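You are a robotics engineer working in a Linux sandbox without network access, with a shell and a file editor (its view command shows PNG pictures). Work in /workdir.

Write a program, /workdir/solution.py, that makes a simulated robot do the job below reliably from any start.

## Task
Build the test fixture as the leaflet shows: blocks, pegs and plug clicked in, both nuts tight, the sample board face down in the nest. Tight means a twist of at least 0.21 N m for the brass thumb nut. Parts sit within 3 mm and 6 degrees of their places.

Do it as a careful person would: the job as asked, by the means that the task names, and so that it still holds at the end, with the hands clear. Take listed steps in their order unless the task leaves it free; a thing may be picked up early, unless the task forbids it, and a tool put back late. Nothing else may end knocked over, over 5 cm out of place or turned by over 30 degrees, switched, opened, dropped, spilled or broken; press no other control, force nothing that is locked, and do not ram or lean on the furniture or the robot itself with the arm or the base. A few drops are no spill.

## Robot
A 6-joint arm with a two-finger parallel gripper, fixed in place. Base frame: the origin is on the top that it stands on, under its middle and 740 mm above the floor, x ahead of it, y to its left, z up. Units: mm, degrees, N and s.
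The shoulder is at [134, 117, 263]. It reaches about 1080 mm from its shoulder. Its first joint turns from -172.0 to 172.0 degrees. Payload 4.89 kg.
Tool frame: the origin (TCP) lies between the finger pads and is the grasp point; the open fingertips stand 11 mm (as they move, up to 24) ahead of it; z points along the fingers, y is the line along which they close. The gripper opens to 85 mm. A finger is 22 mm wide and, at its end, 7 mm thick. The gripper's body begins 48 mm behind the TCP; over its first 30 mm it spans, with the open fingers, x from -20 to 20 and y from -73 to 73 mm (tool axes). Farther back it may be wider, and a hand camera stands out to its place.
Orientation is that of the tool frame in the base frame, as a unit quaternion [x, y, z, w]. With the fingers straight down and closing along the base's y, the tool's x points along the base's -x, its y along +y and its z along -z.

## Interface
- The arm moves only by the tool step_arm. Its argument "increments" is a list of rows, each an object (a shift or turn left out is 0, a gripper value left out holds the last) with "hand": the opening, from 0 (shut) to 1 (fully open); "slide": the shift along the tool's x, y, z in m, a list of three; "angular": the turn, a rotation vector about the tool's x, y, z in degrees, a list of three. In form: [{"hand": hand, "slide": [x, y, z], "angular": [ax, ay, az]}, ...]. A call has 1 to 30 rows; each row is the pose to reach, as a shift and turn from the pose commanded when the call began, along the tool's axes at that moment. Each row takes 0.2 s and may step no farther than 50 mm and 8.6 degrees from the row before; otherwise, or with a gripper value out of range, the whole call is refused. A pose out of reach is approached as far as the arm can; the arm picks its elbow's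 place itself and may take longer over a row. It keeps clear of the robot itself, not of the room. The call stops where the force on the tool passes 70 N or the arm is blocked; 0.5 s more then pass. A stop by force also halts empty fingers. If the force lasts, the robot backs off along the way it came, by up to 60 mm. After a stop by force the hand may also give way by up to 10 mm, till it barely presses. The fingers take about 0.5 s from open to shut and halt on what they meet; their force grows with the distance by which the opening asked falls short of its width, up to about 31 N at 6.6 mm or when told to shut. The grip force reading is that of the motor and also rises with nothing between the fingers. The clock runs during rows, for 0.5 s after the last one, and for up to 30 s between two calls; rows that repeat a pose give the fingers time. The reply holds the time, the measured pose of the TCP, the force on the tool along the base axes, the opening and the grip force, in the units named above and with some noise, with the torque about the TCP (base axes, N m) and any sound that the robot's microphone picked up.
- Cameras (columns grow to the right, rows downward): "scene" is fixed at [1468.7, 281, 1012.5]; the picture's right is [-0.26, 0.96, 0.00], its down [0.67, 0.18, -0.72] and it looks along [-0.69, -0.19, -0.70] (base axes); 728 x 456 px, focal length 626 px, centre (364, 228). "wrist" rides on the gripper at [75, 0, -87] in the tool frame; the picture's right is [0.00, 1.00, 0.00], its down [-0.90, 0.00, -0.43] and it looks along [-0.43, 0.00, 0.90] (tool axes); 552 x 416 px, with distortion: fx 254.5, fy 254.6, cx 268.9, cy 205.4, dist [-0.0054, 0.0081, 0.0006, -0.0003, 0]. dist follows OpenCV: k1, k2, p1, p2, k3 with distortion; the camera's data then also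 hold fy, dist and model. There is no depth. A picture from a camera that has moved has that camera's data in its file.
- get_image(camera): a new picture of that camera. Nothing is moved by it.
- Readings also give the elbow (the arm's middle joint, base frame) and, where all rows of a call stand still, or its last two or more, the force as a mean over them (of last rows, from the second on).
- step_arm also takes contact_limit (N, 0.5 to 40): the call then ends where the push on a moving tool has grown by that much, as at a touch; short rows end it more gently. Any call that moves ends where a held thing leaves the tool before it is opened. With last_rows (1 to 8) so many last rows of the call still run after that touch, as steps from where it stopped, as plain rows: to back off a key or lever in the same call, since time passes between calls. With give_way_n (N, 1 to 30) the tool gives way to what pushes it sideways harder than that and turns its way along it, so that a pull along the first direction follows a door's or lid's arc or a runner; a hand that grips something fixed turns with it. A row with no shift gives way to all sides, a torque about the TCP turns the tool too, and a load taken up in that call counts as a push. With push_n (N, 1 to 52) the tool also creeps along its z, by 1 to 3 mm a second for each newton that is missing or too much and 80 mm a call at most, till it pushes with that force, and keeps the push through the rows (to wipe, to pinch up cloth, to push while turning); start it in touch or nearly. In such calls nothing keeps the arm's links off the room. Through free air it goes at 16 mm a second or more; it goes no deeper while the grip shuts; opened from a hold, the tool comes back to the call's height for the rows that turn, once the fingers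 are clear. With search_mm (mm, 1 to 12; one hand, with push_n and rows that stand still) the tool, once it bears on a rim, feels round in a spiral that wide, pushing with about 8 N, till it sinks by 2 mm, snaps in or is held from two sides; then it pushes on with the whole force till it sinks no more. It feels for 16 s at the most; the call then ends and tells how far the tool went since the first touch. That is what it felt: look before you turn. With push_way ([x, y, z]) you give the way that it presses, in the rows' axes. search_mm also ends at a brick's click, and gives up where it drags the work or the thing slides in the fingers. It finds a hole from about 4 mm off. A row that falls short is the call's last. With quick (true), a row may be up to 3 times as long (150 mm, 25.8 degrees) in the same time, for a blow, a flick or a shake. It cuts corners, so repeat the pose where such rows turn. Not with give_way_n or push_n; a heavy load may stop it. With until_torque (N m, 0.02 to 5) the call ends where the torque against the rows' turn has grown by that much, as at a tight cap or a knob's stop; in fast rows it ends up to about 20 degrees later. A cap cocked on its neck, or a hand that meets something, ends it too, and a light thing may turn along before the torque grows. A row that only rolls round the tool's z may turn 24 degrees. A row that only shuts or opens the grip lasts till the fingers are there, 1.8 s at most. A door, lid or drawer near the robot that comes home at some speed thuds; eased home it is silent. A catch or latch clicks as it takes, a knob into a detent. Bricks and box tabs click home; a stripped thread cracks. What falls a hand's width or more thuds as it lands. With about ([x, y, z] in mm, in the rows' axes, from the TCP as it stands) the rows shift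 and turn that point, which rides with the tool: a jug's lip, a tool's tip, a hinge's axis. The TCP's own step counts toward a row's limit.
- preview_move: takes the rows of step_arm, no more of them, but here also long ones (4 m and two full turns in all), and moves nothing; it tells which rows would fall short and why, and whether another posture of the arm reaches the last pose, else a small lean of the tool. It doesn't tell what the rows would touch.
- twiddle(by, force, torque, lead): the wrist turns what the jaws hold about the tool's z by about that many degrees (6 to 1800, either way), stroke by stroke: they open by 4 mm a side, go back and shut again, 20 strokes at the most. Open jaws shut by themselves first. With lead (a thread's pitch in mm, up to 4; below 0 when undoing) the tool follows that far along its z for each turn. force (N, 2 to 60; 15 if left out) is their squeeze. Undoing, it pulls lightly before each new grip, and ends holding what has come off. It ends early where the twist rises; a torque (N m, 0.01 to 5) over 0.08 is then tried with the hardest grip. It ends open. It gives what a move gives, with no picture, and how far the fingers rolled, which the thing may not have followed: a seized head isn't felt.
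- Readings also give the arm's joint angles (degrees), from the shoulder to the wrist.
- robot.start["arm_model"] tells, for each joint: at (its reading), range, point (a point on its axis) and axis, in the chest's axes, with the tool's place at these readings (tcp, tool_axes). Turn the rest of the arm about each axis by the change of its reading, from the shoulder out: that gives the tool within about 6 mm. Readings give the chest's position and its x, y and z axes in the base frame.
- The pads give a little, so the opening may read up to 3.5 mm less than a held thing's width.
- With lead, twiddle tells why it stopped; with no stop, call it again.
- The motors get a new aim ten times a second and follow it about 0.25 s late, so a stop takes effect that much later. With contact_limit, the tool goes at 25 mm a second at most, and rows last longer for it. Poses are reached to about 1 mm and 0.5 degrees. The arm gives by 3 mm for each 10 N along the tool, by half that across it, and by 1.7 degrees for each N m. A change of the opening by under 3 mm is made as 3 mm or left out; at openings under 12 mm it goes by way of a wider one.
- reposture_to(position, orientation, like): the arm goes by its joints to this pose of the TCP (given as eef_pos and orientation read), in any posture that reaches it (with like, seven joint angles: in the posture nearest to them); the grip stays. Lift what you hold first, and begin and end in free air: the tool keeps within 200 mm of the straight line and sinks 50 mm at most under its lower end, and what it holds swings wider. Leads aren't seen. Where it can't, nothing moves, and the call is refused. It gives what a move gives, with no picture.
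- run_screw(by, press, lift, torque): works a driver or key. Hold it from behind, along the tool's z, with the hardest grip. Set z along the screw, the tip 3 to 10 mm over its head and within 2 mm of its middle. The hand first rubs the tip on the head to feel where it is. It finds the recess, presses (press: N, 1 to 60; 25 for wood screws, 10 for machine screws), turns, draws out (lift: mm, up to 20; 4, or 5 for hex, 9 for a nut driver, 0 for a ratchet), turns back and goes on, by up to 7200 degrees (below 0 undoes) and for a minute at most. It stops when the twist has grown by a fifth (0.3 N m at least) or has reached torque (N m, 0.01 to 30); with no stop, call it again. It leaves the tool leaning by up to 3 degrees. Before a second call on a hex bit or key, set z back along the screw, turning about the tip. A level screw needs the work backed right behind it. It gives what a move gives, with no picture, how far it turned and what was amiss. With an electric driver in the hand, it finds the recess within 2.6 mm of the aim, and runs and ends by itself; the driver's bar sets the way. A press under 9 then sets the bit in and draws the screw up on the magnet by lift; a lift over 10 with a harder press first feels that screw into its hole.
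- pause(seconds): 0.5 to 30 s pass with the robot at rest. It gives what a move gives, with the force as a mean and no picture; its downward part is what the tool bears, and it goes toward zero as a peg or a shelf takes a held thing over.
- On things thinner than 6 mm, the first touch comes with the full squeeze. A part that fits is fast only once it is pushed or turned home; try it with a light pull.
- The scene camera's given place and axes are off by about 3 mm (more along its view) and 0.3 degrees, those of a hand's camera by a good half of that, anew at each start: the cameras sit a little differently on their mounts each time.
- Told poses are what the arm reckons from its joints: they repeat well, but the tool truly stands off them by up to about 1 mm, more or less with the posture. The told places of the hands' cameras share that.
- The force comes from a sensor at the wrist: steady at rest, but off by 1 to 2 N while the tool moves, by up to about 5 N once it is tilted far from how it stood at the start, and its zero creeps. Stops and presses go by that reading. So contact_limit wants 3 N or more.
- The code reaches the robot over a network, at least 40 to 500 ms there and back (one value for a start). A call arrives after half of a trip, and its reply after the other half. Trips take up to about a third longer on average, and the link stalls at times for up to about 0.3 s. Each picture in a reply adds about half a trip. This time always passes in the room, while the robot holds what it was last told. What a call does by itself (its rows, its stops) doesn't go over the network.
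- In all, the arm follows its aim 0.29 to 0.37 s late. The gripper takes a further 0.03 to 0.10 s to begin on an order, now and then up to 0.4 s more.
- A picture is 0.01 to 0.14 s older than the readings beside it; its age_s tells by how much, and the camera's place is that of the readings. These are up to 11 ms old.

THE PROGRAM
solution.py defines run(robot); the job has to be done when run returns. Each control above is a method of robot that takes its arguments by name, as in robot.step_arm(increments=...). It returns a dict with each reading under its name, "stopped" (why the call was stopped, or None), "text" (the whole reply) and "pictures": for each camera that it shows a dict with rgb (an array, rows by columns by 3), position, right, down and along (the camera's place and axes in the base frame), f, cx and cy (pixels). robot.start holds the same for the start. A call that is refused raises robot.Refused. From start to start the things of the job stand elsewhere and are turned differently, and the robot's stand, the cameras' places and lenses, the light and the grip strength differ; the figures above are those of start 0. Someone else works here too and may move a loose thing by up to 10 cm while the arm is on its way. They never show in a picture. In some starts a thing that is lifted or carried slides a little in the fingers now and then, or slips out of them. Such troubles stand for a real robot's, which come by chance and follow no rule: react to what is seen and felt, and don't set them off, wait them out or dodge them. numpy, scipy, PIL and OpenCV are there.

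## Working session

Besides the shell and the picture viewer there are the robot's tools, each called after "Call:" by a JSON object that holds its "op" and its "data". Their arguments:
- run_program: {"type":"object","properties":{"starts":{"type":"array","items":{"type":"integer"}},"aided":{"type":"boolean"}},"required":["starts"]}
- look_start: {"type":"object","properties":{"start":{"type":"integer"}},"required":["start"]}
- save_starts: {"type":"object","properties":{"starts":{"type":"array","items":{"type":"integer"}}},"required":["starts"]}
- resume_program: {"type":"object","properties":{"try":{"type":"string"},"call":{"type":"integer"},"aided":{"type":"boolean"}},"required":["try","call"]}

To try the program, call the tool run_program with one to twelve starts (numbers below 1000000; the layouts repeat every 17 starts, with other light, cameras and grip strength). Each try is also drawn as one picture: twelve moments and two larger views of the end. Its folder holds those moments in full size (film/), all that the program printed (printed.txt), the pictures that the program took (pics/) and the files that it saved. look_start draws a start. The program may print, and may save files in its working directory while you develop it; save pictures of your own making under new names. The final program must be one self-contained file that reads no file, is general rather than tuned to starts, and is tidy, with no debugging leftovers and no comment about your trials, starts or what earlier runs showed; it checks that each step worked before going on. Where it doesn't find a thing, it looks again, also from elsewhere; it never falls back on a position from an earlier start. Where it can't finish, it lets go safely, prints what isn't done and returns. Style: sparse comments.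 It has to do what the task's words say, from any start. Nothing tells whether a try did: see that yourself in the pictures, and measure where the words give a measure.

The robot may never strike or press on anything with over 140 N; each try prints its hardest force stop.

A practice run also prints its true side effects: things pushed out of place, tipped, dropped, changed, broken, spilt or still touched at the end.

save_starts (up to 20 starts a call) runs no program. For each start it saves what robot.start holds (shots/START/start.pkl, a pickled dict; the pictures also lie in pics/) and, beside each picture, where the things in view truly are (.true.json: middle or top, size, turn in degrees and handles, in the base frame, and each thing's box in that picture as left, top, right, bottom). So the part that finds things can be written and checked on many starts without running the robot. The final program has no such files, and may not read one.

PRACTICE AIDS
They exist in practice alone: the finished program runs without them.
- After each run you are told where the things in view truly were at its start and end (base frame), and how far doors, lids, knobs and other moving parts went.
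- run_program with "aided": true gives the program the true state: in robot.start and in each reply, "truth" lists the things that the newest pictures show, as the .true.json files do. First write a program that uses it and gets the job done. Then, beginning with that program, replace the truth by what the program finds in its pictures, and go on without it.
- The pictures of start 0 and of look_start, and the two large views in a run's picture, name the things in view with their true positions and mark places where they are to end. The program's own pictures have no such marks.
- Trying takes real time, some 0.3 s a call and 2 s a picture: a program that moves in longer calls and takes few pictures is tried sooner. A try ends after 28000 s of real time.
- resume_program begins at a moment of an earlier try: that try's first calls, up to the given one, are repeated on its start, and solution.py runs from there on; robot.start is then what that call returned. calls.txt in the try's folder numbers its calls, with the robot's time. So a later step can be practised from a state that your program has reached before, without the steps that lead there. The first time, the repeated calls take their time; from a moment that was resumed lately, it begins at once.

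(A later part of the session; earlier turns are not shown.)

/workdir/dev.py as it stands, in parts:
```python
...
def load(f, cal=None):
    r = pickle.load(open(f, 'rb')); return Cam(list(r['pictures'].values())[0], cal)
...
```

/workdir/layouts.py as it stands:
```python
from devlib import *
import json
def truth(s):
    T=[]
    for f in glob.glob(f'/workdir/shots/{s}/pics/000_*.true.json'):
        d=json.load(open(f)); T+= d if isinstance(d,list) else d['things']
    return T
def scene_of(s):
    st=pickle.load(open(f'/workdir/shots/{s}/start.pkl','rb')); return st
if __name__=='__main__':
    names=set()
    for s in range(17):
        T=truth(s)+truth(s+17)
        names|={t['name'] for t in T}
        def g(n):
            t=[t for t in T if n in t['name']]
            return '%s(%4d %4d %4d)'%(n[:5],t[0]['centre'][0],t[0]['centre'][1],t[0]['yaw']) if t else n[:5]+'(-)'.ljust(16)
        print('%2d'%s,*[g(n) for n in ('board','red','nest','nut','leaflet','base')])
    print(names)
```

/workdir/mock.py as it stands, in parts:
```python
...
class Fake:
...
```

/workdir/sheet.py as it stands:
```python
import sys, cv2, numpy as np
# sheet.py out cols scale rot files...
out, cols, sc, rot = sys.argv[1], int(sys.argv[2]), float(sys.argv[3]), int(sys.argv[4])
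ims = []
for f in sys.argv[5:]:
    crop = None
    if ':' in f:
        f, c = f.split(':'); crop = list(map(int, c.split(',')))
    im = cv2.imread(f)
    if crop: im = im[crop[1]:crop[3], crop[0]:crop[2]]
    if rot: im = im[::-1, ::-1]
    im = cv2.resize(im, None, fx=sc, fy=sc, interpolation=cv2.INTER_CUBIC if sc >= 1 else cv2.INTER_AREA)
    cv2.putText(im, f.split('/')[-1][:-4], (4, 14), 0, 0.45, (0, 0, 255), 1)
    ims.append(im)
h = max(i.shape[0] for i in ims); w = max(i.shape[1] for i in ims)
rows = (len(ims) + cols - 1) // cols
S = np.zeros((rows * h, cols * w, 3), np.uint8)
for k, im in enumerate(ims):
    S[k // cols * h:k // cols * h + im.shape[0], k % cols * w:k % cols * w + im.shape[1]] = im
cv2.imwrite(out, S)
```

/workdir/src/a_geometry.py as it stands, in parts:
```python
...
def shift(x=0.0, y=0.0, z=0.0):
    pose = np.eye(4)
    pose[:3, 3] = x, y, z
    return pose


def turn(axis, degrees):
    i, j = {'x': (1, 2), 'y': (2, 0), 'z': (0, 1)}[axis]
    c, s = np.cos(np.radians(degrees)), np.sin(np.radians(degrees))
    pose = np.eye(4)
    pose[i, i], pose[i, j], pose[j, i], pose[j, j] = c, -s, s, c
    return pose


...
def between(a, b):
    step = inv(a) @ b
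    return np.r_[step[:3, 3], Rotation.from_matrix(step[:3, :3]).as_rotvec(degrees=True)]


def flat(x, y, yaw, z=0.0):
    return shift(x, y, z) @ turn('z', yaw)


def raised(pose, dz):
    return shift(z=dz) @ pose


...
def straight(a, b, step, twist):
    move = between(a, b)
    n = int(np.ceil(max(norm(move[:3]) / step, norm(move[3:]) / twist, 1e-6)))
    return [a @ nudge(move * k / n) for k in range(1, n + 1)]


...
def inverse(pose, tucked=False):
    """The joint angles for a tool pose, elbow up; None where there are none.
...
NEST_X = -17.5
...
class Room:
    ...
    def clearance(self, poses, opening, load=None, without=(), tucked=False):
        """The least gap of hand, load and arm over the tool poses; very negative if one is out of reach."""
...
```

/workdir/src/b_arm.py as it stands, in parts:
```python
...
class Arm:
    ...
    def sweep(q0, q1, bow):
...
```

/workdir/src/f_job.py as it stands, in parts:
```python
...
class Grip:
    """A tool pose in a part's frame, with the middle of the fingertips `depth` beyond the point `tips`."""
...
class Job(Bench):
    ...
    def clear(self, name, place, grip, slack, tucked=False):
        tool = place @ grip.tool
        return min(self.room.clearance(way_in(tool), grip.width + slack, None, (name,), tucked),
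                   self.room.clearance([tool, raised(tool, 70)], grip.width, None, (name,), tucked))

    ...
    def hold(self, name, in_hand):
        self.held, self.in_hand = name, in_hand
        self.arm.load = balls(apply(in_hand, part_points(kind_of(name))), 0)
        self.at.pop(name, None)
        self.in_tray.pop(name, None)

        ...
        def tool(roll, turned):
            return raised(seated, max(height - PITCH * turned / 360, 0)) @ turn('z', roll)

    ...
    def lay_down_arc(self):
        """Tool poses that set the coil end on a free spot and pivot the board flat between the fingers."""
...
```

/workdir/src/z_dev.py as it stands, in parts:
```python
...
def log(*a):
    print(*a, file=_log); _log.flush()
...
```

Call:
{"op": "run_program", "data": {"starts": [0,2,1], "aided": true}}

```text
start 0: the program ran to its end; ended at 82 s after 29 calls; force stops 0; side effects: none; picture: runs/022_start0/film.png
truly, at the start (base frame, mm): nest plate middle [645.0, 337.0, 16.0], turned 25.0 degrees; green spring middle [683.0, 158.0, 19.0], turned 41.0 degrees; green spring middle [713.0, 184.0, 19.0], turned 41.0 degrees; green spring middle [743.0, 210.0, 19.0], turned 41.0 degrees; green spring middle [774.0, 236.0, 19.0], turned 41.0 degrees; sample board middle [284.0, -3.0, 19.0], turned -61.0 degrees; red probe block middle [318.0, -185.0, 23.0], turned 43.0 degrees; yellow probe block middle [374.0, -134.0, 23.0], turned 43.0 degrees; blue probe block middle [262.0, -236.0, 23.0], turned 43.0 degrees; coil coupler middle [290.0, -211.0, 19.0], turned 43.0 degrees; brass thumb nut middle [842.0, 229.0, 21.0], turned 41.0 degrees; brass thumb nut middle [810.0, 267.0, 21.0], turned 41.0 degrees; white guide peg middle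 [715.0, 120.0, 18.0], turned 41.0 degrees; white guide peg middle [745.0, 146.0, 18.0], turned 41.0 degrees; white guide peg middle [776.0, 172.0, 18.0], turned 41.0 degrees; white guide peg middle [806.0, 198.0, 18.0], turned 41.0 degrees
truly, at the end (base frame, mm): nest plate middle [645.0, 337.0, 16.0], turned 25.0 degrees; green spring middle [683.0, 158.0, 19.0], turned 41.0 degrees; green spring middle [713.0, 184.0, 19.0], turned 41.0 degrees; green spring middle [743.0, 210.0, 19.0], turned 41.0 degrees; green spring middle [774.0, 236.0, 19.0], turned 41.0 degrees; sample board middle [499.0, 24.0, 39.0], turned 46.0 degrees; red probe block middle [318.0, -185.0, 23.0], turned 43.0 degrees; yellow probe block middle [374.0, -134.0, 23.0], turned 43.0 degrees; blue probe block middle [262.0, -236.0, 23.0], turned 43.0 degrees; coil coupler middle [290.0, -211.0, 19.0], turned 43.0 degrees; brass thumb nut middle [842.0, 229.0, 21.0], turned 41.0 degrees; brass thumb nut middle [810.0, 267.0, 21.0], turned 41.0 degrees; white guide peg middle [715.0, 120.0, 18.0], turned 41.0 degrees; white guide peg middle [745.0, 146.0, 18.0], turned 41.0 degrees; white guide peg middle [776.0, 172.0, 18.0], turned 41.0 degrees; white guide peg middle [806.0, 198.0, 18.0], turned 41.0 degrees
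<run_path>.Trouble: no free way

start 2: the program ran to its end; ended at 1179 s after 706 calls; force stops 0; side effects: fx nut0 is still touched; picture: runs/022_start2/film.png
truly, at the start (base frame, mm): nest plate middle [622.0, 418.0, 16.0], turned 53.0 degrees; green spring middle [710.0, 179.0, 19.0], turned 63.0 degrees; green spring middle [728.0, 215.0, 19.0], turned 63.0 degrees; green spring middle [746.0, 251.0, 19.0], turned 63.0 degrees; green spring middle [764.0, 286.0, 19.0], turned 63.0 degrees; sample board middle [205.0, -106.0, 19.0], turned -22.0 degrees; red probe block middle [302.0, -199.0, 23.0], turned 64.0 degrees; yellow probe block middle [335.0, -131.0, 23.0], turned 64.0 degrees; blue probe block middle [269.0, -268.0, 23.0], turned 64.0 degrees; coil coupler middle [286.0, -234.0, 19.0], turned 64.0 degrees; brass thumb nut middle [830.0, 306.0, 21.0], turned 63.0 degrees; brass thumb nut middle [785.0, 328.0, 21.0], turned 63.0 degrees; white guide peg middle [754.0, 157.0, 18.0], turned 63.0 degrees; white guide peg middle [772.0, 192.0, 18.0], turned 63.0 degrees; white guide peg middle [790.0, 228.0, 18.0], turned 63.0 degrees; white guide peg middle [808.0, 264.0, 18.0], turned 63.0 degrees
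truly, at the end (base frame, mm): nest plate middle [453.0, 70.0, 72.0], turned 45.0 degrees; green spring middle [431.0, -21.0, 45.0], turned 45.0 degrees; green spring middle [544.0, 91.0, 45.0], turned 44.0 degrees; green spring middle [474.0, 163.0, 45.0], turned 52.0 degrees; sample board middle [553.0, -11.0, 5.0], turned 164.0 degrees; red probe block middle [432.0, 50.0, 43.0], turned 45.0 degrees; yellow probe block middle [444.0, 62.0, 43.0], turned 45.0 degrees; brass thumb nut middle [431.0, -21.0, 73.0], turned 5.0 degrees; brass thumb nut middle [785.0, 328.0, 21.0], turned 63.0 degrees; white guide peg middle [754.0, 157.0, 18.0], turned 63.0 degrees; white guide peg middle [772.0, 192.0, 18.0], turned 63.0 degrees; white guide peg middle [790.0, 228.0, 18.0], turned 63.0 degrees; white guide peg middle [808.0, 264.0, 18.0], turned 63.0 degrees; coding plug middle [318.0, -165.0, 27.0], turned 64.0 degrees; probe block holder middle [302.0, -199.0, 7.0], turned 64.0 degrees; sample rest middle [205.0, -106.0, 7.0], turned 68.0 degrees
<run_path>.Trouble: the nut 1 does not get tight

start 1: the program ran to its end; ended at 91 s after 37 calls; force stops 0; side effects: fx board is still touched; picture: runs/022_start1/film.png
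truly, at the start (base frame, mm): nest plate middle [286.0, -156.0, 16.0], turned 87.0 degrees; green spring middle [441.0, -330.0, 19.0], turned 92.0 degrees; green spring middle [440.0, -290.0, 19.0], turned 92.0 degrees; green spring middle [439.0, -250.0, 19.0], turned 92.0 degrees; green spring middle [438.0, -210.0, 19.0], turned 92.0 degrees; sample board middle [262.0, -733.0, 19.0], turned 4.0 degrees; red probe block middle [390.0, -760.0, 23.0], turned 113.0 degrees; yellow probe block middle [360.0, -690.0, 23.0], turned 113.0 degrees; blue probe block middle [420.0, -830.0, 23.0], turned 113.0 degrees; coil coupler middle [405.0, -795.0, 19.0], turned 113.0 degrees; brass thumb nut middle [486.0, -161.0, 21.0], turned 92.0 degrees; brass thumb nut middle [436.0, -163.0, 21.0], turned 92.0 degrees; white guide peg middle [491.0, -328.0, 18.0], turned 92.0 degrees; white guide peg middle [490.0, -288.0, 18.0], turned 92.0 degrees; white guide peg middle [489.0, -248.0, 18.0], turned 92.0 degrees; white guide peg middle [488.0, -208.0, 18.0], turned 92.0 degrees
truly, at the end (base frame, mm): nest plate middle [286.0, -156.0, 16.0], turned 87.0 degrees; green spring middle [441.0, -330.0, 19.0], turned 92.0 degrees; green spring middle [440.0, -290.0, 19.0], turned 92.0 degrees; green spring middle [439.0, -250.0, 19.0], turned 92.0 degrees; green spring middle [438.0, -210.0, 19.0], turned 92.0 degrees; sample board middle [385.0, -478.0, 119.0], turned 90.0 degrees; red probe block middle [390.0, -760.0, 23.0], turned 113.0 degrees; yellow probe block middle [360.0, -690.0, 23.0], turned 113.0 degrees; blue probe block middle [420.0, -830.0, 23.0], turned 113.0 degrees; coil coupler middle [405.0, -795.0, 19.0], turned 113.0 degrees; brass thumb nut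 middle [486.0, -161.0, 21.0], turned 92.0 degrees; brass thumb nut middle [436.0, -163.0, 21.0], turned 92.0 degrees; white guide peg middle [491.0, -328.0, 18.0], turned 92.0 degrees; white guide peg middle [490.0, -288.0, 18.0], turned 92.0 degrees; white guide peg middle [489.0, -248.0, 18.0], turned 92.0 degrees; white guide peg middle [488.0, -208.0, 18.0], turned 92.0 degrees
<run_path>.Trouble: no free way
```

```bash
cd /workdir; cat > lg.sh <<'E'
#!/bin/sh
grep -v "^ *File\|^    [^ ]\|^     *[~^]*$" runs/$1/log.txt | sed 's/; the commanded pose now.*//; s/the force on the tool changed by as much as was asked/TOUCH/; s/contact_limit/cl/; s/<flip_board//; s/<board_to_edge//; s/<turn_board_over//; s/set_opening/so/; s/, /,/g; s/joints allow a turn[^]]*]//' | cut -c1-${2:-200}
E
chmod +x lg.sh; ./lg.sh 022_start0 | tail -12; ./lg.sh 022_start1 | tail -16; grep HELD runs/022_*/log.txt | cut -d' ' -f3-
```

```text
22 t66 fetch 9  [266.1,-12.8,97.4] F [-0.4,0.4,-0.2] tq [-0.09,-0.01,0.01] o 56.0 
23 t71 travel<carry 20  [512.9,9.0,79.4] F [0.4,-1.4,-0.7] tq [0.13,0.08,0.02] o 56.0 
24 PIC 009_check_hold_board HELD board off(tool) [ 0.93 -0.55  0.17] tilt 0/0 yaw 45.0/135
25 t74 settle 3 {'cl': 8} [512.9,9.0,64.0] F [0.8,-1.1,-0.8] tq [0.11,0.13,-0.02] o 56.0 
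26 t75 settle 2  [512.7,9.9,63.9] F [0.1,-0.9,-1.1] tq [0.06,0.02,0.01] o 56.0 
27 t78 board_to_edge 10 {'cl': 5} [512.6,10.5,47.9] F [0.1,-0.4,1.5] tq [0.07,0.19,-0.04] o 56.0 stopped in row 10: TOUCH
28 t79 so<let_go 1  [512.5,10.5,47.9] F [0.2,-1.1,-0.9] tq [0.06,0.04,0.01] o 66.0 
29 t82 let_go 6  [487.1,35.0,108.7] F [0.4,-0.9,-1.1] tq [0.06,0.05,-0.02] o 66.0 
TROUBLE ('no free way',) travel
Traceback (most recent call last):
<run_path>.Trouble: no free way

27 t75 board_to_edge 10 {'cl': 5} [412.9,-479.3,49.9] F [0.1,0.4,1.0] tq [-0.05,-0.03,0.03] o 55.9 stopped in row 10: TOUCH
28 t76 so<let_go 1  [412.9,-479.4,49.9] F [0.1,0.3,0.2] tq [-0.04,0.0,0.04] o 65.5 
29 t78 let_go 6  [412.9,-478.8,119.6] F [0.0,-0.2,-0.3] tq [0.04,0.01,0.01] o 65.5 
30 t82 travel 16  [465.9,-478.7,49.0] F [-0.6,0.6,2.1] tq [-0.08,-0.5,-0.08] o 68.9 
31 PIC 010_turn_board_over_ 
      fit fit_flat<confirm [ 0.79  0.61 -0.28] 0.71
32 t84 take 1  [453.6,-478.1,45.3] F [0.1,0.3,2.1] tq [-0.06,-0.47,-0.11] o 65.5 
33 t86 settle<take 4 {'cl': 8} [422.2,-478.5,38.2] F [0.2,0.3,1.8] tq [-0.07,-0.43,-0.11] o 65.5 
34 t88 so<take 1  [422.4,-478.5,38.2] F [0.3,0.3,2.1] tq [-0.08,-0.45,-0.12] o 55.9 
35 PIC 011_take_board HELD board off(tool) [ 0.07 -0.77  1.34] tilt 0/0 yaw 90.0/180
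36 t90 turn_board_over 7  [422.3,-478.3,118.1] F [0.0,0.5,1.7] tq [-0.07,-0.45,-0.08] o 55.9 
37 PIC 012_check_hold_board HELD board off(tool) [0.21 0.13 1.2 ] tilt 0/0 yaw 90.0/180
TROUBLE ('no free way',) travel
Traceback (most recent call last):
<run_path>.Trouble: no free way

008_take_board HELD board off(tool) [-0.31 -0.49  0.11] tilt 1/0 yaw -61.0/28
009_check_hold_board HELD board off(tool) [ 0.93 -0.55  0.17] tilt 0/0 yaw 45.0/135
008_take_board HELD board off(tool) [-0.79 -0.03  0.25] tilt 0/0 yaw 4.0/94
009_check_hold_board HELD board off(tool) [-0.56 -0.28  0.1 ] tilt 0/0 yaw 90.0/180
011_take_board HELD board off(tool) [ 0.07 -0.77  1.34] tilt 0/0 yaw 90.0/180
012_check_hold_board HELD board off(tool) [0.21 0.13 1.2 ] tilt 0/0 yaw 90.0/180
011_take_board HELD board off(tool) [ 0.85 -0.1  -0.13] tilt 0/0 yaw -22.0/69
012_check_hold_board HELD board off(tool) [ 0.38 -0.15 -0.87] tilt 1/0 yaw 45.0/135
014_take_board HELD board off(tool) [-0.13  0.44  0.51] tilt 0/0 yaw 44.0/134
015_check_hold_board HELD board off(tool) [-0.14  0.02  0.07] tilt 0/0 yaw 44.0/134
016_check_hold_board HELD board off(tool) [-0.24 -0.54  0.84] tilt 135/135 yaw 165.0/76
018_take_red HELD red off(tool) [ 0.79 -0.03 -0.  ] tilt 0/0 yaw 64.0/64
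019_check_hold_red HELD red off(tool) [ 0.72  0.57 -0.4 ] tilt 0/0 yaw 45.0/45
021_take_yellow HELD yellow off(tool) [ 0.26 -0.6  -0.  ] tilt 0/0 yaw 65.0/65
022_check_hold_yellow HELD yellow off(tool) [ 0.01 -0.29 -0.1 ] tilt 0/0 yaw 45.0/46
024_take_blue HELD blue off(tool) [ 0.36 -0.65  0.  ] tilt 0/0 yaw 64.0/64
025_check_hold_blue HELD blue off(tool) [-0.03  0.06 -0.4 ] tilt 0/0 yaw 45.0/45
027_take_coupler HELD coupler off(tool) [-0.04  0.15 -0.5 ] tilt 0/0 yaw 64.0/64
030_take_coupler HELD coupler off(tool) [-0.04  0.37 -0.5 ] tilt 0/0 yaw 64.0/64
031_check_hold_coupler HELD coupler off(tool) [0.33 0.29 0.1 ] tilt 0/0 yaw 45.0/45
033_take_spring1 HELD spring 1 off(tool) [-0.64  0.31 -0.  ] tilt 1/0 yaw 63.0/63
034_check_hold_spring1 HELD spring 1 off(tool) [-0.24  0.44  0.2 ] tilt 1/0 yaw 45.0/45
036_take_spring2 HELD spring 2 off(tool) [-1.79  0.14  0.  ] tilt 0/0 yaw 63.0/63
037_check_hold_spring2 HELD spring 2 off(tool) [-1.96 -0.54  0.39] tilt 0/0 yaw 45.0/45
039_take_spring3 HELD spring 3 off(tool) [ 0.58 -0.22 -0.  ] tilt 1/0 yaw 63.0/63
040_check_hold_spring3 HELD spring 3 off(tool) [1.36 0.08 0.19] tilt 1/0 yaw 45.0/45
042_take_spring4 HELD spring 4 off(tool) [-0.6  -0.56  0.01] tilt 0/0 yaw 70.0/64
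043_check_hold_spring4 HELD spring 4 off(tool) [-0.59  0.23 -0.2 ] tilt 1/1 yaw 51.0/45
045_take_plate HELD plate off(tool) [0.44 0.67 0.06] tilt 0/0 yaw 53.0/53
046_check_hold_plate HELD plate off(tool) [-0.42  0.63  0.43] tilt 0/0 yaw 45.0/45
048_take_nut1 HELD nut 1 off(tool) [-1.05 -0.16 -0.5 ] tilt 1/0 yaw 63.0/63
049_check_hold_nut1 HELD nut 1 off(tool) [-0.55 -0.42  0.5 ] tilt 1/0 yaw 45.0/45
```

```bash
cd /workdir && ./lg.sh 022_start2 250 | grep -n "screw_on\|tighten" | head -48 | cut -d: -f2- | sed 's/<screw_on//'
```

```text
210 t447 travel<fetch 23  [829.1,304.9,107.0] F [0.5,-0.5,0.3] tq [0.03,0.05,-0.03] o 39.8 
      fit fit_flat<confirm<fetch [ 1.02 -0.25 -0.26] 0.98
212 t449 take<fetch 2  [829.6,304.1,68.8] F [-0.3,-0.2,0.1] tq [-0.01,-0.04,-0.03] o 36.3 
213 t451 settle<take<fetch 4 {'cl': 8} [829.9,304.6,40.9] F [0.4,0.2,0.3] tq [-0.06,0.04,-0.01] o 36.3 
214 t452 so<take<fetch 1  [830.0,304.6,41.0] F [0.3,0.2,0.5] tq [-0.05,0.01,-0.01] o 28.1 
216 t456 fetch 9  [830.4,304.8,110.7] F [-0.5,0.2,-0.7] tq [-0.06,-0.07,-0.05] o 28.1 
217 t461 travel<carry 23  [431.4,-21.7,130.0] F [0.4,0.1,-0.5] tq [-0.04,0.03,-0.03] o 28.1 
219 t463 settle 3 {'cl': 8} [431.9,-21.4,114.6] F [0.4,-0.3,-1.0] tq [0.0,0.06,-0.03] o 28.1 
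220 t465 settle 2  [431.1,-21.6,113.0] F [-0.4,0.4,-0.8] tq [-0.1,-0.05,-0.02] o 28.1 
221 t471 push 3 {'push_n': 6,'search_mm': 2} [430.9,-22.0,101.5] F [-0.1,0.1,0.5] tq [-0.05,0.0,-0.02] o 28.1 the tool went since the first touch: [-0.1,-0.3,-0.3]; stopped in row 3: it sank and bears again,or is held from two sides; the com
222 t476 tighten 17 {'until_torque': 0.2} [431.7,-21.4,100.7] F [3.2,1.3,-0.3] tq [-0.01,-0.01,0.01] o 28.1 
223 t477 so<tighten 1  [431.0,-22.0,100.6] F [0.9,0.2,0.0] tq [-0.08,0.13,-0.01] o 37.8 
224 t482 tighten 17  [431.2,-22.0,100.4] F [0.4,0.3,-0.3] tq [-0.09,0.06,-0.02] o 37.8 
225 t483 so<tighten 1  [431.3,-21.7,100.3] F [2.1,1.9,0.6] tq [0.0,0.01,-0.03] o 28.1 
226 t488 tighten 21 {'until_torque': 0.2} [431.5,-21.4,99.3] F [1.9,4.2,-0.1] tq [0.05,-0.12,0.0] o 28.1 
227 t490 so<tighten 1  [431.6,-21.3,99.2] F [-0.2,0.1,-0.1] tq [-0.06,-0.03,-0.02] o 37.8 
228 t494 tighten 17  [430.5,-22.0,99.1] F [0.1,-0.3,-0.5] tq [0.0,0.02,-0.03] o 37.8 
229 t495 so<tighten 1  [431.3,-21.5,99.4] F [2.4,1.8,0.8] tq [0.06,0.01,-0.02] o 27.3 
230 t500 tighten 21 {'until_torque': 0.2} [431.1,-21.6,98.3] F [2.5,4.9,0.7] tq [-0.09,0.05,0.02] o 27.3 
231 t502 so<tighten 1  [431.1,-21.5,98.2] F [0.1,0.4,0.6] tq [-0.09,0.0,-0.02] o 37.1 
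232 t506 tighten 17  [430.8,-22.1,97.8] F [0.5,-0.5,-0.1] tq [0.02,0.05,-0.03] o 37.1 
233 t508 so<tighten 1  [431.0,-21.5,98.1] F [0.7,2.3,1.1] tq [0.03,-0.02,-0.03] o 27.3 
234 t513 tighten 21 {'until_torque': 0.2} [431.0,-21.3,97.0] F [-1.3,3.7,0.5] tq [-0.12,-0.08,0.0] o 27.3 
235 t514 so<tighten 1  [431.6,-22.1,96.6] F [0.5,0.1,0.1] tq [-0.06,0.07,-0.03] o 37.1 
236 t518 tighten 17  [431.5,-21.9,96.6] F [0.1,0.3,0.6] tq [-0.07,0.03,-0.03] o 37.1 
237 t520 so<tighten 1  [431.6,-21.8,97.2] F [1.3,2.3,1.7] tq [-0.01,0.02,-0.04] o 27.7 
238 t525 tighten 21 {'until_torque': 0.2} [431.5,-21.3,96.0] F [2.5,4.6,0.2] tq [0.04,-0.05,-0.01] o 27.3 
239 t527 so<tighten 1  [431.5,-21.3,95.9] F [0.4,0.1,0.2] tq [-0.07,0.05,-0.04] o 37.1 
240 t531 tighten 17  [431.2,-22.2,95.6] F [0.2,-0.2,0.3] tq [0.0,0.04,-0.02] o 37.1 
241 t532 so<tighten 1  [431.7,-21.7,95.8] F [1.8,2.3,0.3] tq [-0.05,0.07,-0.04] o 27.7 
242 t537 tighten 21 {'until_torque': 0.2} [430.8,-21.3,94.6] F [-0.9,3.2,0.9] tq [0.02,0.01,0.0] o 27.3 
243 t539 so<tighten 1  [430.9,-21.3,94.6] F [-0.1,-0.5,0.8] tq [0.03,-0.03,-0.03] o 37.1 
244 t543 tighten 17  [431.4,-22.1,95.0] F [0.6,0.5,0.1] tq [-0.12,0.08,-0.03] o 37.1 
245 t545 so<tighten 1  [431.6,-21.7,95.2] F [1.5,1.3,1.7] tq [0.04,0.05,-0.04] o 27.7 
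246 t549 tighten 21 {'until_torque': 0.2} [430.9,-22.0,94.2] F [-0.3,0.3,-0.1] tq [-0.05,0.01,-0.27] o 27.3 stopped in row 18: the torque grew by the amount asked; the commanded pose is now the measured one
247 t550 tighten 2  [430.9,-22.0,94.2] F [-0.3,0.0,0.4] tq [0.02,0.01,0.18] o 27.3 
248 t551 tighten 2  [430.9,-21.9,94.2] F [-0.3,0.0,0.6] tq [0.0,0.05,0.27] o 27.3 
249 t553 tighten 2  [430.9,-21.8,94.2] F [0.5,0.2,0.4] tq [-0.06,0.08,0.23] o 27.7 
250 t554 tighten 2  [430.9,-21.7,94.1] F [0.6,-0.2,-0.3] tq [0.0,0.08,0.21] o 28.1 
251 t555 tighten 2  [430.9,-21.7,94.1] F [-0.2,-0.1,-0.2] tq [-0.06,-0.04,0.12] o 28.1 
252 t556 tighten 2  [430.9,-21.7,94.1] F [0.2,-1.0,0.2] tq [0.15,0.08,0.12] o 28.1 
253 t558 tighten 2  [430.9,-21.6,94.1] F [0.2,-0.1,-0.5] tq [-0.04,-0.03,0.05] o 27.7 
254 t559 tighten 2  [430.8,-21.6,94.1] F [-0.8,0.1,-0.3] tq [-0.08,-0.14,-0.03] o 27.7 
255 t560 tighten 2  [430.8,-21.6,94.1] F [0.0,-0.2,0.0] tq [0.01,0.03,0.14] o 27.3 
256 t562 tighten 2  [430.9,-21.5,94.0] F [-0.3,-0.3,1.0] tq [-0.02,-0.06,0.33] o 27.3 
257 t563 tighten 2  [430.9,-21.5,94.0] F [0.4,-1.1,-0.2] tq [0.12,0.05,0.17] o 27.7 
258 t564 tighten 2  [431.0,-21.4,94.0] F [0.1,-1.0,0.1] tq [0.15,0.0,0.16] o 28.1 
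259 t566 tighten 2  [431.0,-21.4,94.0] F [0.0,-0.9,0.2] tq [0.11,-0.02,0.1] o 28.1 
```

```bash
cd /workdir && grep -l "for i in range(40)" runs/*/solution.py; f=$(dirname $(grep -l "for i in range(40)" runs/*/solution.py | head -1)); cut -c1-60 $f/printed.txt | awk '{print $1,$3,$7}' | tr '\n' ';' | cut -c1-1500; echo; ./lg.sh 022_start2 250 | grep "tighten" | tail -n +26 | awk '{for(i=1;i<=NF;i++) if($i=="tq"){split($(i+1),a,","); printf "%s/%s ", a[3],$(i+3)}}' | tr -d ']' | cut -c1-1800; python sheet.py v/a.png 3 1.6 0 runs/022_start2/048_take_nut1.png:140,130,410,380 runs/022_start2/049*.png:140,130,410,380 runs/022_start2/046*.png:140,130,410,380 runs/022_start2/019*.png:140,130,410,380 runs/022_start2/031*.png:140,130,410,380 runs/022_start2/037*.png:140,130,410,380
```

```text
runs/013_start0/solution.py
746.2 -19.1, -0.01,;brass nut 42.0;3 0.08 42.0;6 0.07 None;9 0.11 None;12 0.12 -56.0;15 0.14 None;18 0.15 None;21 0.19 -65.0;24 0.2 None;27 0.18 None;30 0.18 -74.0;33 0.2 None;36 0.18 None;39 0.19 -83.0;42 0.18 None;45 0.19 None;48 0.2 -92.0;51 0.22 None;54 0.23 None;57 0.25 -101.0;60 0.27 None;63 0.27 None;66 0.28 -110.0;69 0.28 None;72 0.3 None;75 0.33 -119.0;78 0.31 None;81 0.33 None;84 0.36 -128.0;87 0.35 None;90 0.42 None;93 0.43 -136.0;96 0.44 None;99 0.46 None;102 0.47 -145.0;105 0.51 None;108 0.5 None;111 0.51 -153.0;114 0.54 None;117 0.55 None;120 0.57 -161.0;-3 -0.27 far:;-6 -0.36 far:;-9 -0.46 far:;-12 -0.41 far:;-15 -0.42 far:;-18 -0.41 far:;-21 -0.41 far:;-24 -0.4 far:;

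0.18/27.3 0.27/27.3 0.23/27.7 0.21/28.1 0.12/28.1 0.12/28.1 0.05/27.7 -0.03/27.7 0.14/27.3 0.33/27.3 0.17/27.7 0.16/28.1 0.1/28.1 0.06/28.1 0.0/27.7 -0.02/27.3 0.12/27.3 0.35/27.7 0.22/27.7 0.11/28.1 0.09/28.1 -0.02/37.8 0.0/37.8 0.08/28.1 0.11/28.1 -0.03/27.7 0.01/27.3 0.16/27.3 0.33/27.3 0.18/27.7 0.17/28.1 0.15/28.1 0.09/28.1 0.05/27.7 0.01/27.3 0.23/27.3 0.3/27.7 0.19/27.7 0.18/28.1 0.14/28.1 0.06/27.7 -0.04/27.7 0.12/27.3 0.26/27.3 0.24/27.7 0.17/28.1 0.14/28.1 0.07/28.1 0.03/27.7 -0.03/27.3 0.15/26.9 0.35/27.3 0.09/27.7 0.17/28.1 0.16/28.1 0.08/28.1 0.0/27.7 0.01/27.3 0.23/27.3 0.28/27.7 0.24/27.7 0.16/28.1 0.14/28.1 0.06/27.7 -0.04/27.7 0.11/27.3 0.19/27.3 0.19/27.7 0.15/28.1 0.14/28.1 0.0/28.1 0.04/27.7 -0.06/27.3 0.2/27.3 0.24/27.3 0.25/27.7 0.19/28.1 0.12/28.1 0.06/28.1 -0.05/27.7 0.07/27.3 0.24/27.3 0.24/27.7 0.22/27.7 0.14/28.1 0.1/28.1 0.07/27.7 -0.09/27.7 0.12/27.3 0.28/27.3 0.23/27.7 0.16/28.1 0.14/28.1 0.1/28.1 0.02/27.7 -0.01/27.3 0.18/27.3 0.29/27.7 0.18/27.7 0.15/28.1 0.07/28.1 0.04/27.7 0.02/27.7 0.06/27.3 0.29/27.3 0.22/27.7 0.12/28.1 -0.03/37.8 -0.04/37.8 -0.03/27.7 0.17/28.1 0.05/28.1 0.03/28.1 -0.05/27.7 0.03/27.3 0.25/27.3 0.24/27.7 0.19/27.7 0.16/28.1 0.1/28.1 0.02/27.7 -0.09/27.7 0.13/27.3 0.3/27.3 0.21/27.7 0.18/28.1 0.12/28.1 0.09/28.1 -0.02/27.7 -0.03/27.3 0.21/27.3 0.28/27.7 0.19/27.7 0.16/28.1 0.12/28.1 0.07/27.7 -0.05/27.7 0.09/27.3 0.21/27.3 0.25/27.7 0.22/28.1 -0.01/28.1 0.03/28.1 0.03/27.7 -0.04/27.3 0.17/27.3 0.08/27.7 0.2/27.7 0.18/28.1 0.13/28.1 0.07/27.7 0.01/27.7 0.03/27.3 0.26/27.3 0.28/27.7 0.22/28.1 0.14/28.1 -0.02/28.1 -0.03/27.7 -0.03/27.3 0.16/26.9 0.26/27.3 0.22/27.7 0.18/28.1 0.15/28.1 0.07/28.1 0.01/27.7 0.0/27.3 0.2/27.3 0.24/27.7 0.19/27.7 0.17/28.1 0.12/28.1 0.0/27.7 -0.07/27.7 0.1/27.3 0.29/27.3 0.2/27.7 0.16/28.1 0.[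 WARN:0@0.052] global loadsave.cpp:275 findDecoder imread_('runs/022_start2/049*.png'): can't open/read file: check file path/integrity
Traceback (most recent call last):
  File "/workdir/sheet.py", line 10, in <module>
    if crop: im = im[crop[1]:crop[3], crop[0]:crop[2]]
                  ~~^^^^^^^^^^^^^^^^^^^^^^^^^^^^^^^^^^
TypeError: 'NoneType' object is not subscriptable
```

View /workdir/v/a.png

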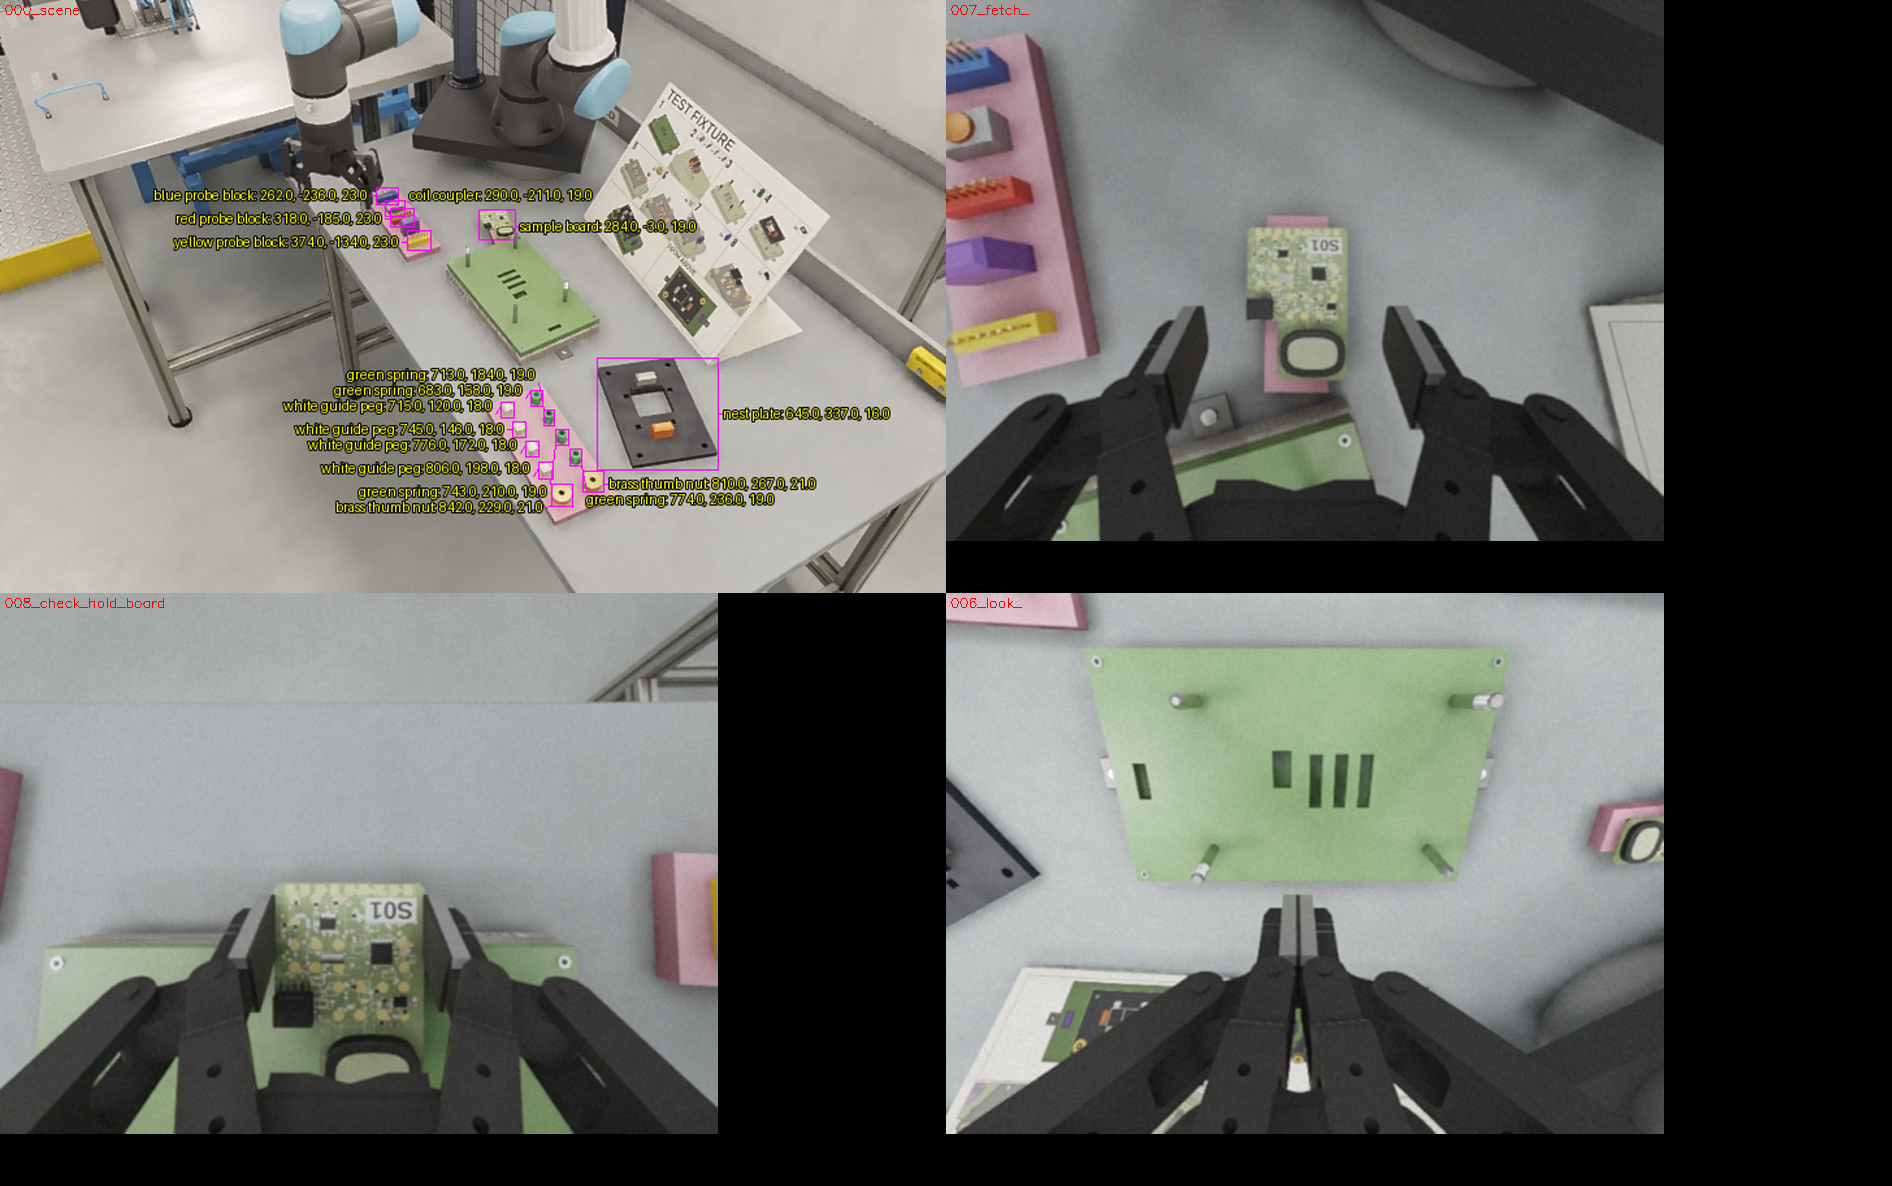

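```bash
cd /workdir && sed -i "s/^    im = cv2.imread(f)/    import glob; f = sorted(glob.glob(f))[0]; im = cv2.imread(f)/" sheet.py && rm v/a.png; python sheet.py v/a.png 4 1.7 0 'runs/022_start2/049*.png:150,140,390,380' 'runs/022_start2/046*.png:150,140,390,380' 'runs/022_start2/019*.png:150,140,390,380' 'runs/022_start2/031*.png:150,140,390,380' 'runs/022_start2/037*.png:150,140,390,380' 'runs/022_start2/015*.png:150,140,390,380' 'runs/022_start2/016*.png:150,140,390,380' 'runs/022_start2/012*.png:150,140,390,380'; python -c "
import pickle,glob
for f in sorted(glob.glob('runs/022_start2/*take*.pkl')+glob.glob('runs/022_start[01]/*take*.pkl')):
    r=pickle.load(open(f,'rb')); print(f[9:-4], r.get('grip_force'), end='; ')"; grep -o "grip_force: [0-9.]*" runs/01[0-3]*/printed.txt | sort | uniq -c | sort -rn | head -8; ./lg.sh 022_start2 230 | grep -A8 "027_take"; head -c 600 runs/022_start2/calls.txt
```

```text
start0/008_take_board None; start1/008_take_board None; start1/011_take_board None; start2/011_take_board None; start2/014_take_board None; start2/018_take_red None; start2/021_take_yellow None; start2/024_take_blue None; start2/027_take_coupler None; start2/030_take_coupler None; start2/033_take_spring1 None; start2/036_take_spring2 None; start2/039_take_spring3 None; start2/042_take_spring4 None; start2/045_take_plate None; start2/048_take_nut1 None;       3 runs/010_start0/printed.txt:grip_force: 0.1
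      1 runs/010_start0/printed.txt:grip_force: 0.0
115 PIC 027_take_coupler HELD coupler off(tool) [-0.04  0.15 -0.5 ] tilt 0/0 yaw 64.0/64
116 t254 fetch<click_in 9  [285.0,-232.9,106.7] F [0.0,-0.3,0.6] tq [0.0,-0.01,-0.03] o 0.0 stopped in row 9: the held thing left the tool; the commanded pose is now the measured one
TROUBLE ('it left the fingers',) fetch<click_in
117 t256 travel<look 7  [284.9,-204.2,138.3] F [0.2,-0.5,-0.1] tq [0.01,0.03,-0.03] o 0.0 
118 PIC 028_look_ 
119 t260 travel<fetch<click_in 7  [285.2,-233.1,109.4] F [-0.4,0.5,1.0] tq [-0.12,-0.04,-0.01] o 44.1 
120 PIC 029_fetch_ 
      fit fit_flat<confirm<fetch<click_in [-0.09  0.04 -0.19] 0.91
121 t262 take<fetch<click_in 2  [284.2,-233.4,71.0] F [-0.2,-0.4,0.5] tq [0.01,-0.01,-0.01] o 41.0 
1 4.4 s step_arm
2 4.6 s get_image
3 14.4 s step_arm
4 14.7 s get_image
5 16.4 s step_arm
6 19.2 s step_arm
7 20.5 s step_arm
8 21.8 s step_arm
9 23.1 s step_arm
10 23.4 s get_image
11 25.1 s step_arm
12 26.8 s step_arm
13 30.7 s step_arm
14 32.6 s step_arm
15 32.9 s get_image
16 34.5 s step_arm
17 36.6 s step_arm
18 41.8 s step_arm
19 42.2 s get_image
20 49.1 s step_arm
21 50.2 s step_arm
22 50.5 s get_image
23 54.9 s step_arm
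24 55.2 s get_image
25 62.0 s step_arm
26 62.3 s get_image
27 66.6 s step_arm
28 66.9 s get_image
29 77.0 s step_arm
30 77.2 s get_image
31 78.8 s step_arm
32 81.2 s st
```

View /workdir/v/a.png

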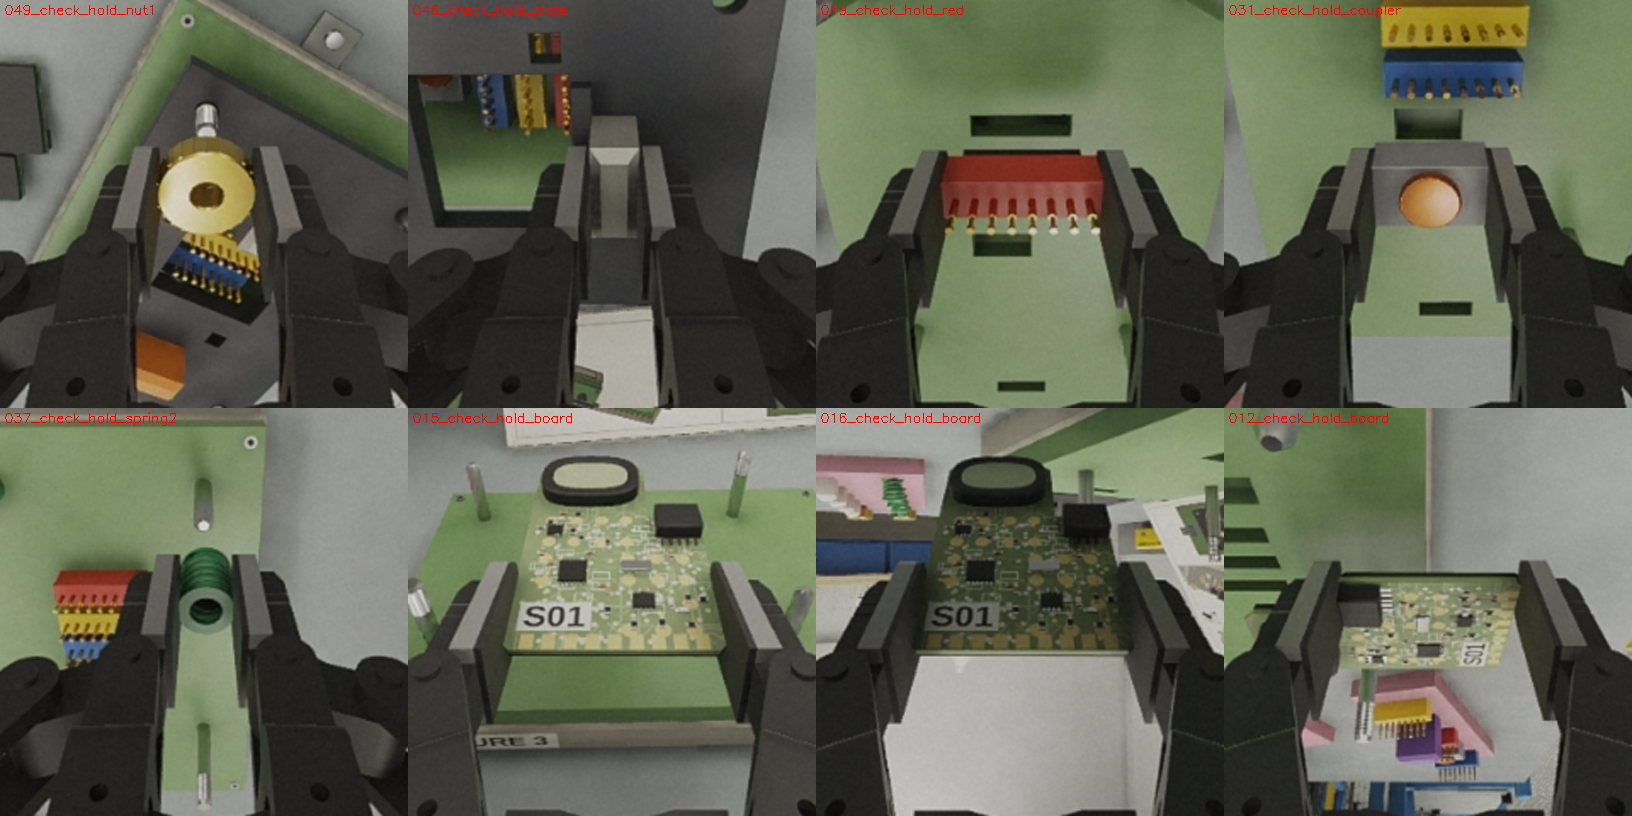

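```bash
cd /workdir && cat >> mock.py <<'E'
def job_from(f):
    r=pickle.load(open(sorted(glob.glob(f))[0],'rb')); j=Job(Fake(r['tool'])); j.at.clear(); j.at.update(r['at']); j.in_tray=r['in_tray']; j.lens_error,j.tint=r['lens'],r['tint']; j.arm.opening=r['opening']
    if r['held']: j.hold(r['held'],r['in_hand'])
    return j
def why(j,goal,o):
    A=j.arm; start=A.aim; cl=lambda p:j.room.clearance(p,o,A.load)
    print('ends',cl([start]),cl([goal]),inverse(start).round(),inverse(goal).round())
    for lift in (0,50,90,140,200,280):
        level=min(start[2,3],goal[2,3])+lift
        first,last=(raised(e,max(0,level-e[2,3])) for e in (start,goal))
        q0,q1=inverse(first),inverse(last); ac=A.sweep(q0,q1,0)
        print(lift,'minz %.0f/%.0f'%(min(p[2,3] for p in ac),level),cl(ac),cl(straight(start,first,25,8)),cl(straight(last,goal,25,8)),q0.round(),q1.round())
E
cat > t9.py <<'E'
from mock import *
j=job_from('runs/022_start0/009*.pkl'); j.at['board']=j.at['base']@flat(NEST_X,-65.5,90,36); j.arm.load=None; j.held=None
j.arm.aim=j.at['board']@inv(j.in_hand)@shift(z=-70)
why(j,j.at['board']@Grip(56,(-28,0,0),180,76,11).tool@shift(z=-45),68)
j=job_from('runs/022_start1/012*.pkl'); arc,rest=j.lay_down_arc(); print(between(j.at['base'],rest@turn('x',180)))
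why(j,raised(arc[0],40),56)
E
python t9.py
```

```text
ends 35.151827803719655 16.354670901517764 [  -2.   21.  145.  189.  110. -141.] [-28.  60.  74.  58.  73.   4.]
0 minz -16/49 -10.398671145890361 35.15182780371965 16.354670901517764 [  -2.   21.  145.  189.  110. -141.] [-28.  60.  74.  58.  73.   4.]
50 minz 4/99 -12.368219321442563 35.15182780371965 16.354670901517764 [  -2.   21.  145.  189.  110. -141.] [-28.  55.  74.  54.  73.   4.]
90 minz 48/139 0.06751153859681835 40.0 16.35467090151775 [  -2.   14.  145.  182.  110. -141.] [-28.  52.  74.  51.  73.   4.]
140 minz 112/189 40.0 40.0 16.354670901517764 [  -2.    4.  143.  169.  110. -141.] [-28.  48.  73.  46.  73.   4.]
200 minz 186/249 40.0 40.0 16.354670901517736 [  -2.   -6.  139.  156.  110. -141.] [-28.  44.  71.  39.  73.   4.]
280 minz 276/329 40.0 40.0 16.354670901517764 [  -2.  -14.  131.  139.  110. -141.] [-28.  40.  65.  30.  73.   4.]
[ -60.   -140.      6.      6.54   -1.75  149.88]
ends 17.22455220125663 20.507999047974998 [-49.  62.  57.  50. 137. -15.] [-45.  50. 103. 178. 146.  62.]
0 minz 37/98 -16.319963235185895 17.22455220125663 20.50799904797488 [-49.  62.  57.  50. 137. -15.] [-45.  50. 103. 178. 146.  62.]
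50 minz 80/148 1.5655287141723804 16.60357084226726 20.507999047974877 [-49.  60.  57.  48. 137. -15.] [-45.  44. 104. 172. 146.  62.]
90 minz 122/188 18.641420685543338 13.541503889196605 20.507999047974888 [-49.  57.  56.  44. 137. -15.] [-45.  40. 104. 168. 146.  62.]
140 minz 175/238 14.392805429068524 9.291900148240856 20.507999047974877 [-49.  54.  54.  39. 137. -15.] [-45.  34. 104. 162. 146.  62.]
200 minz 239/298 8.67820737594473 3.5732229416485097 20.507999047974888 [-49.  52.  50.  32. 137. -15.] [-45.  29. 102. 154. 146.  62.]
280 minz 325/378 -0.05415359717219559 -5.175952577472216 20.50799904797504 [-49.  50.  41.  22. 137. -15.] [-45.  22.  97. 144. 146.  62.]
```

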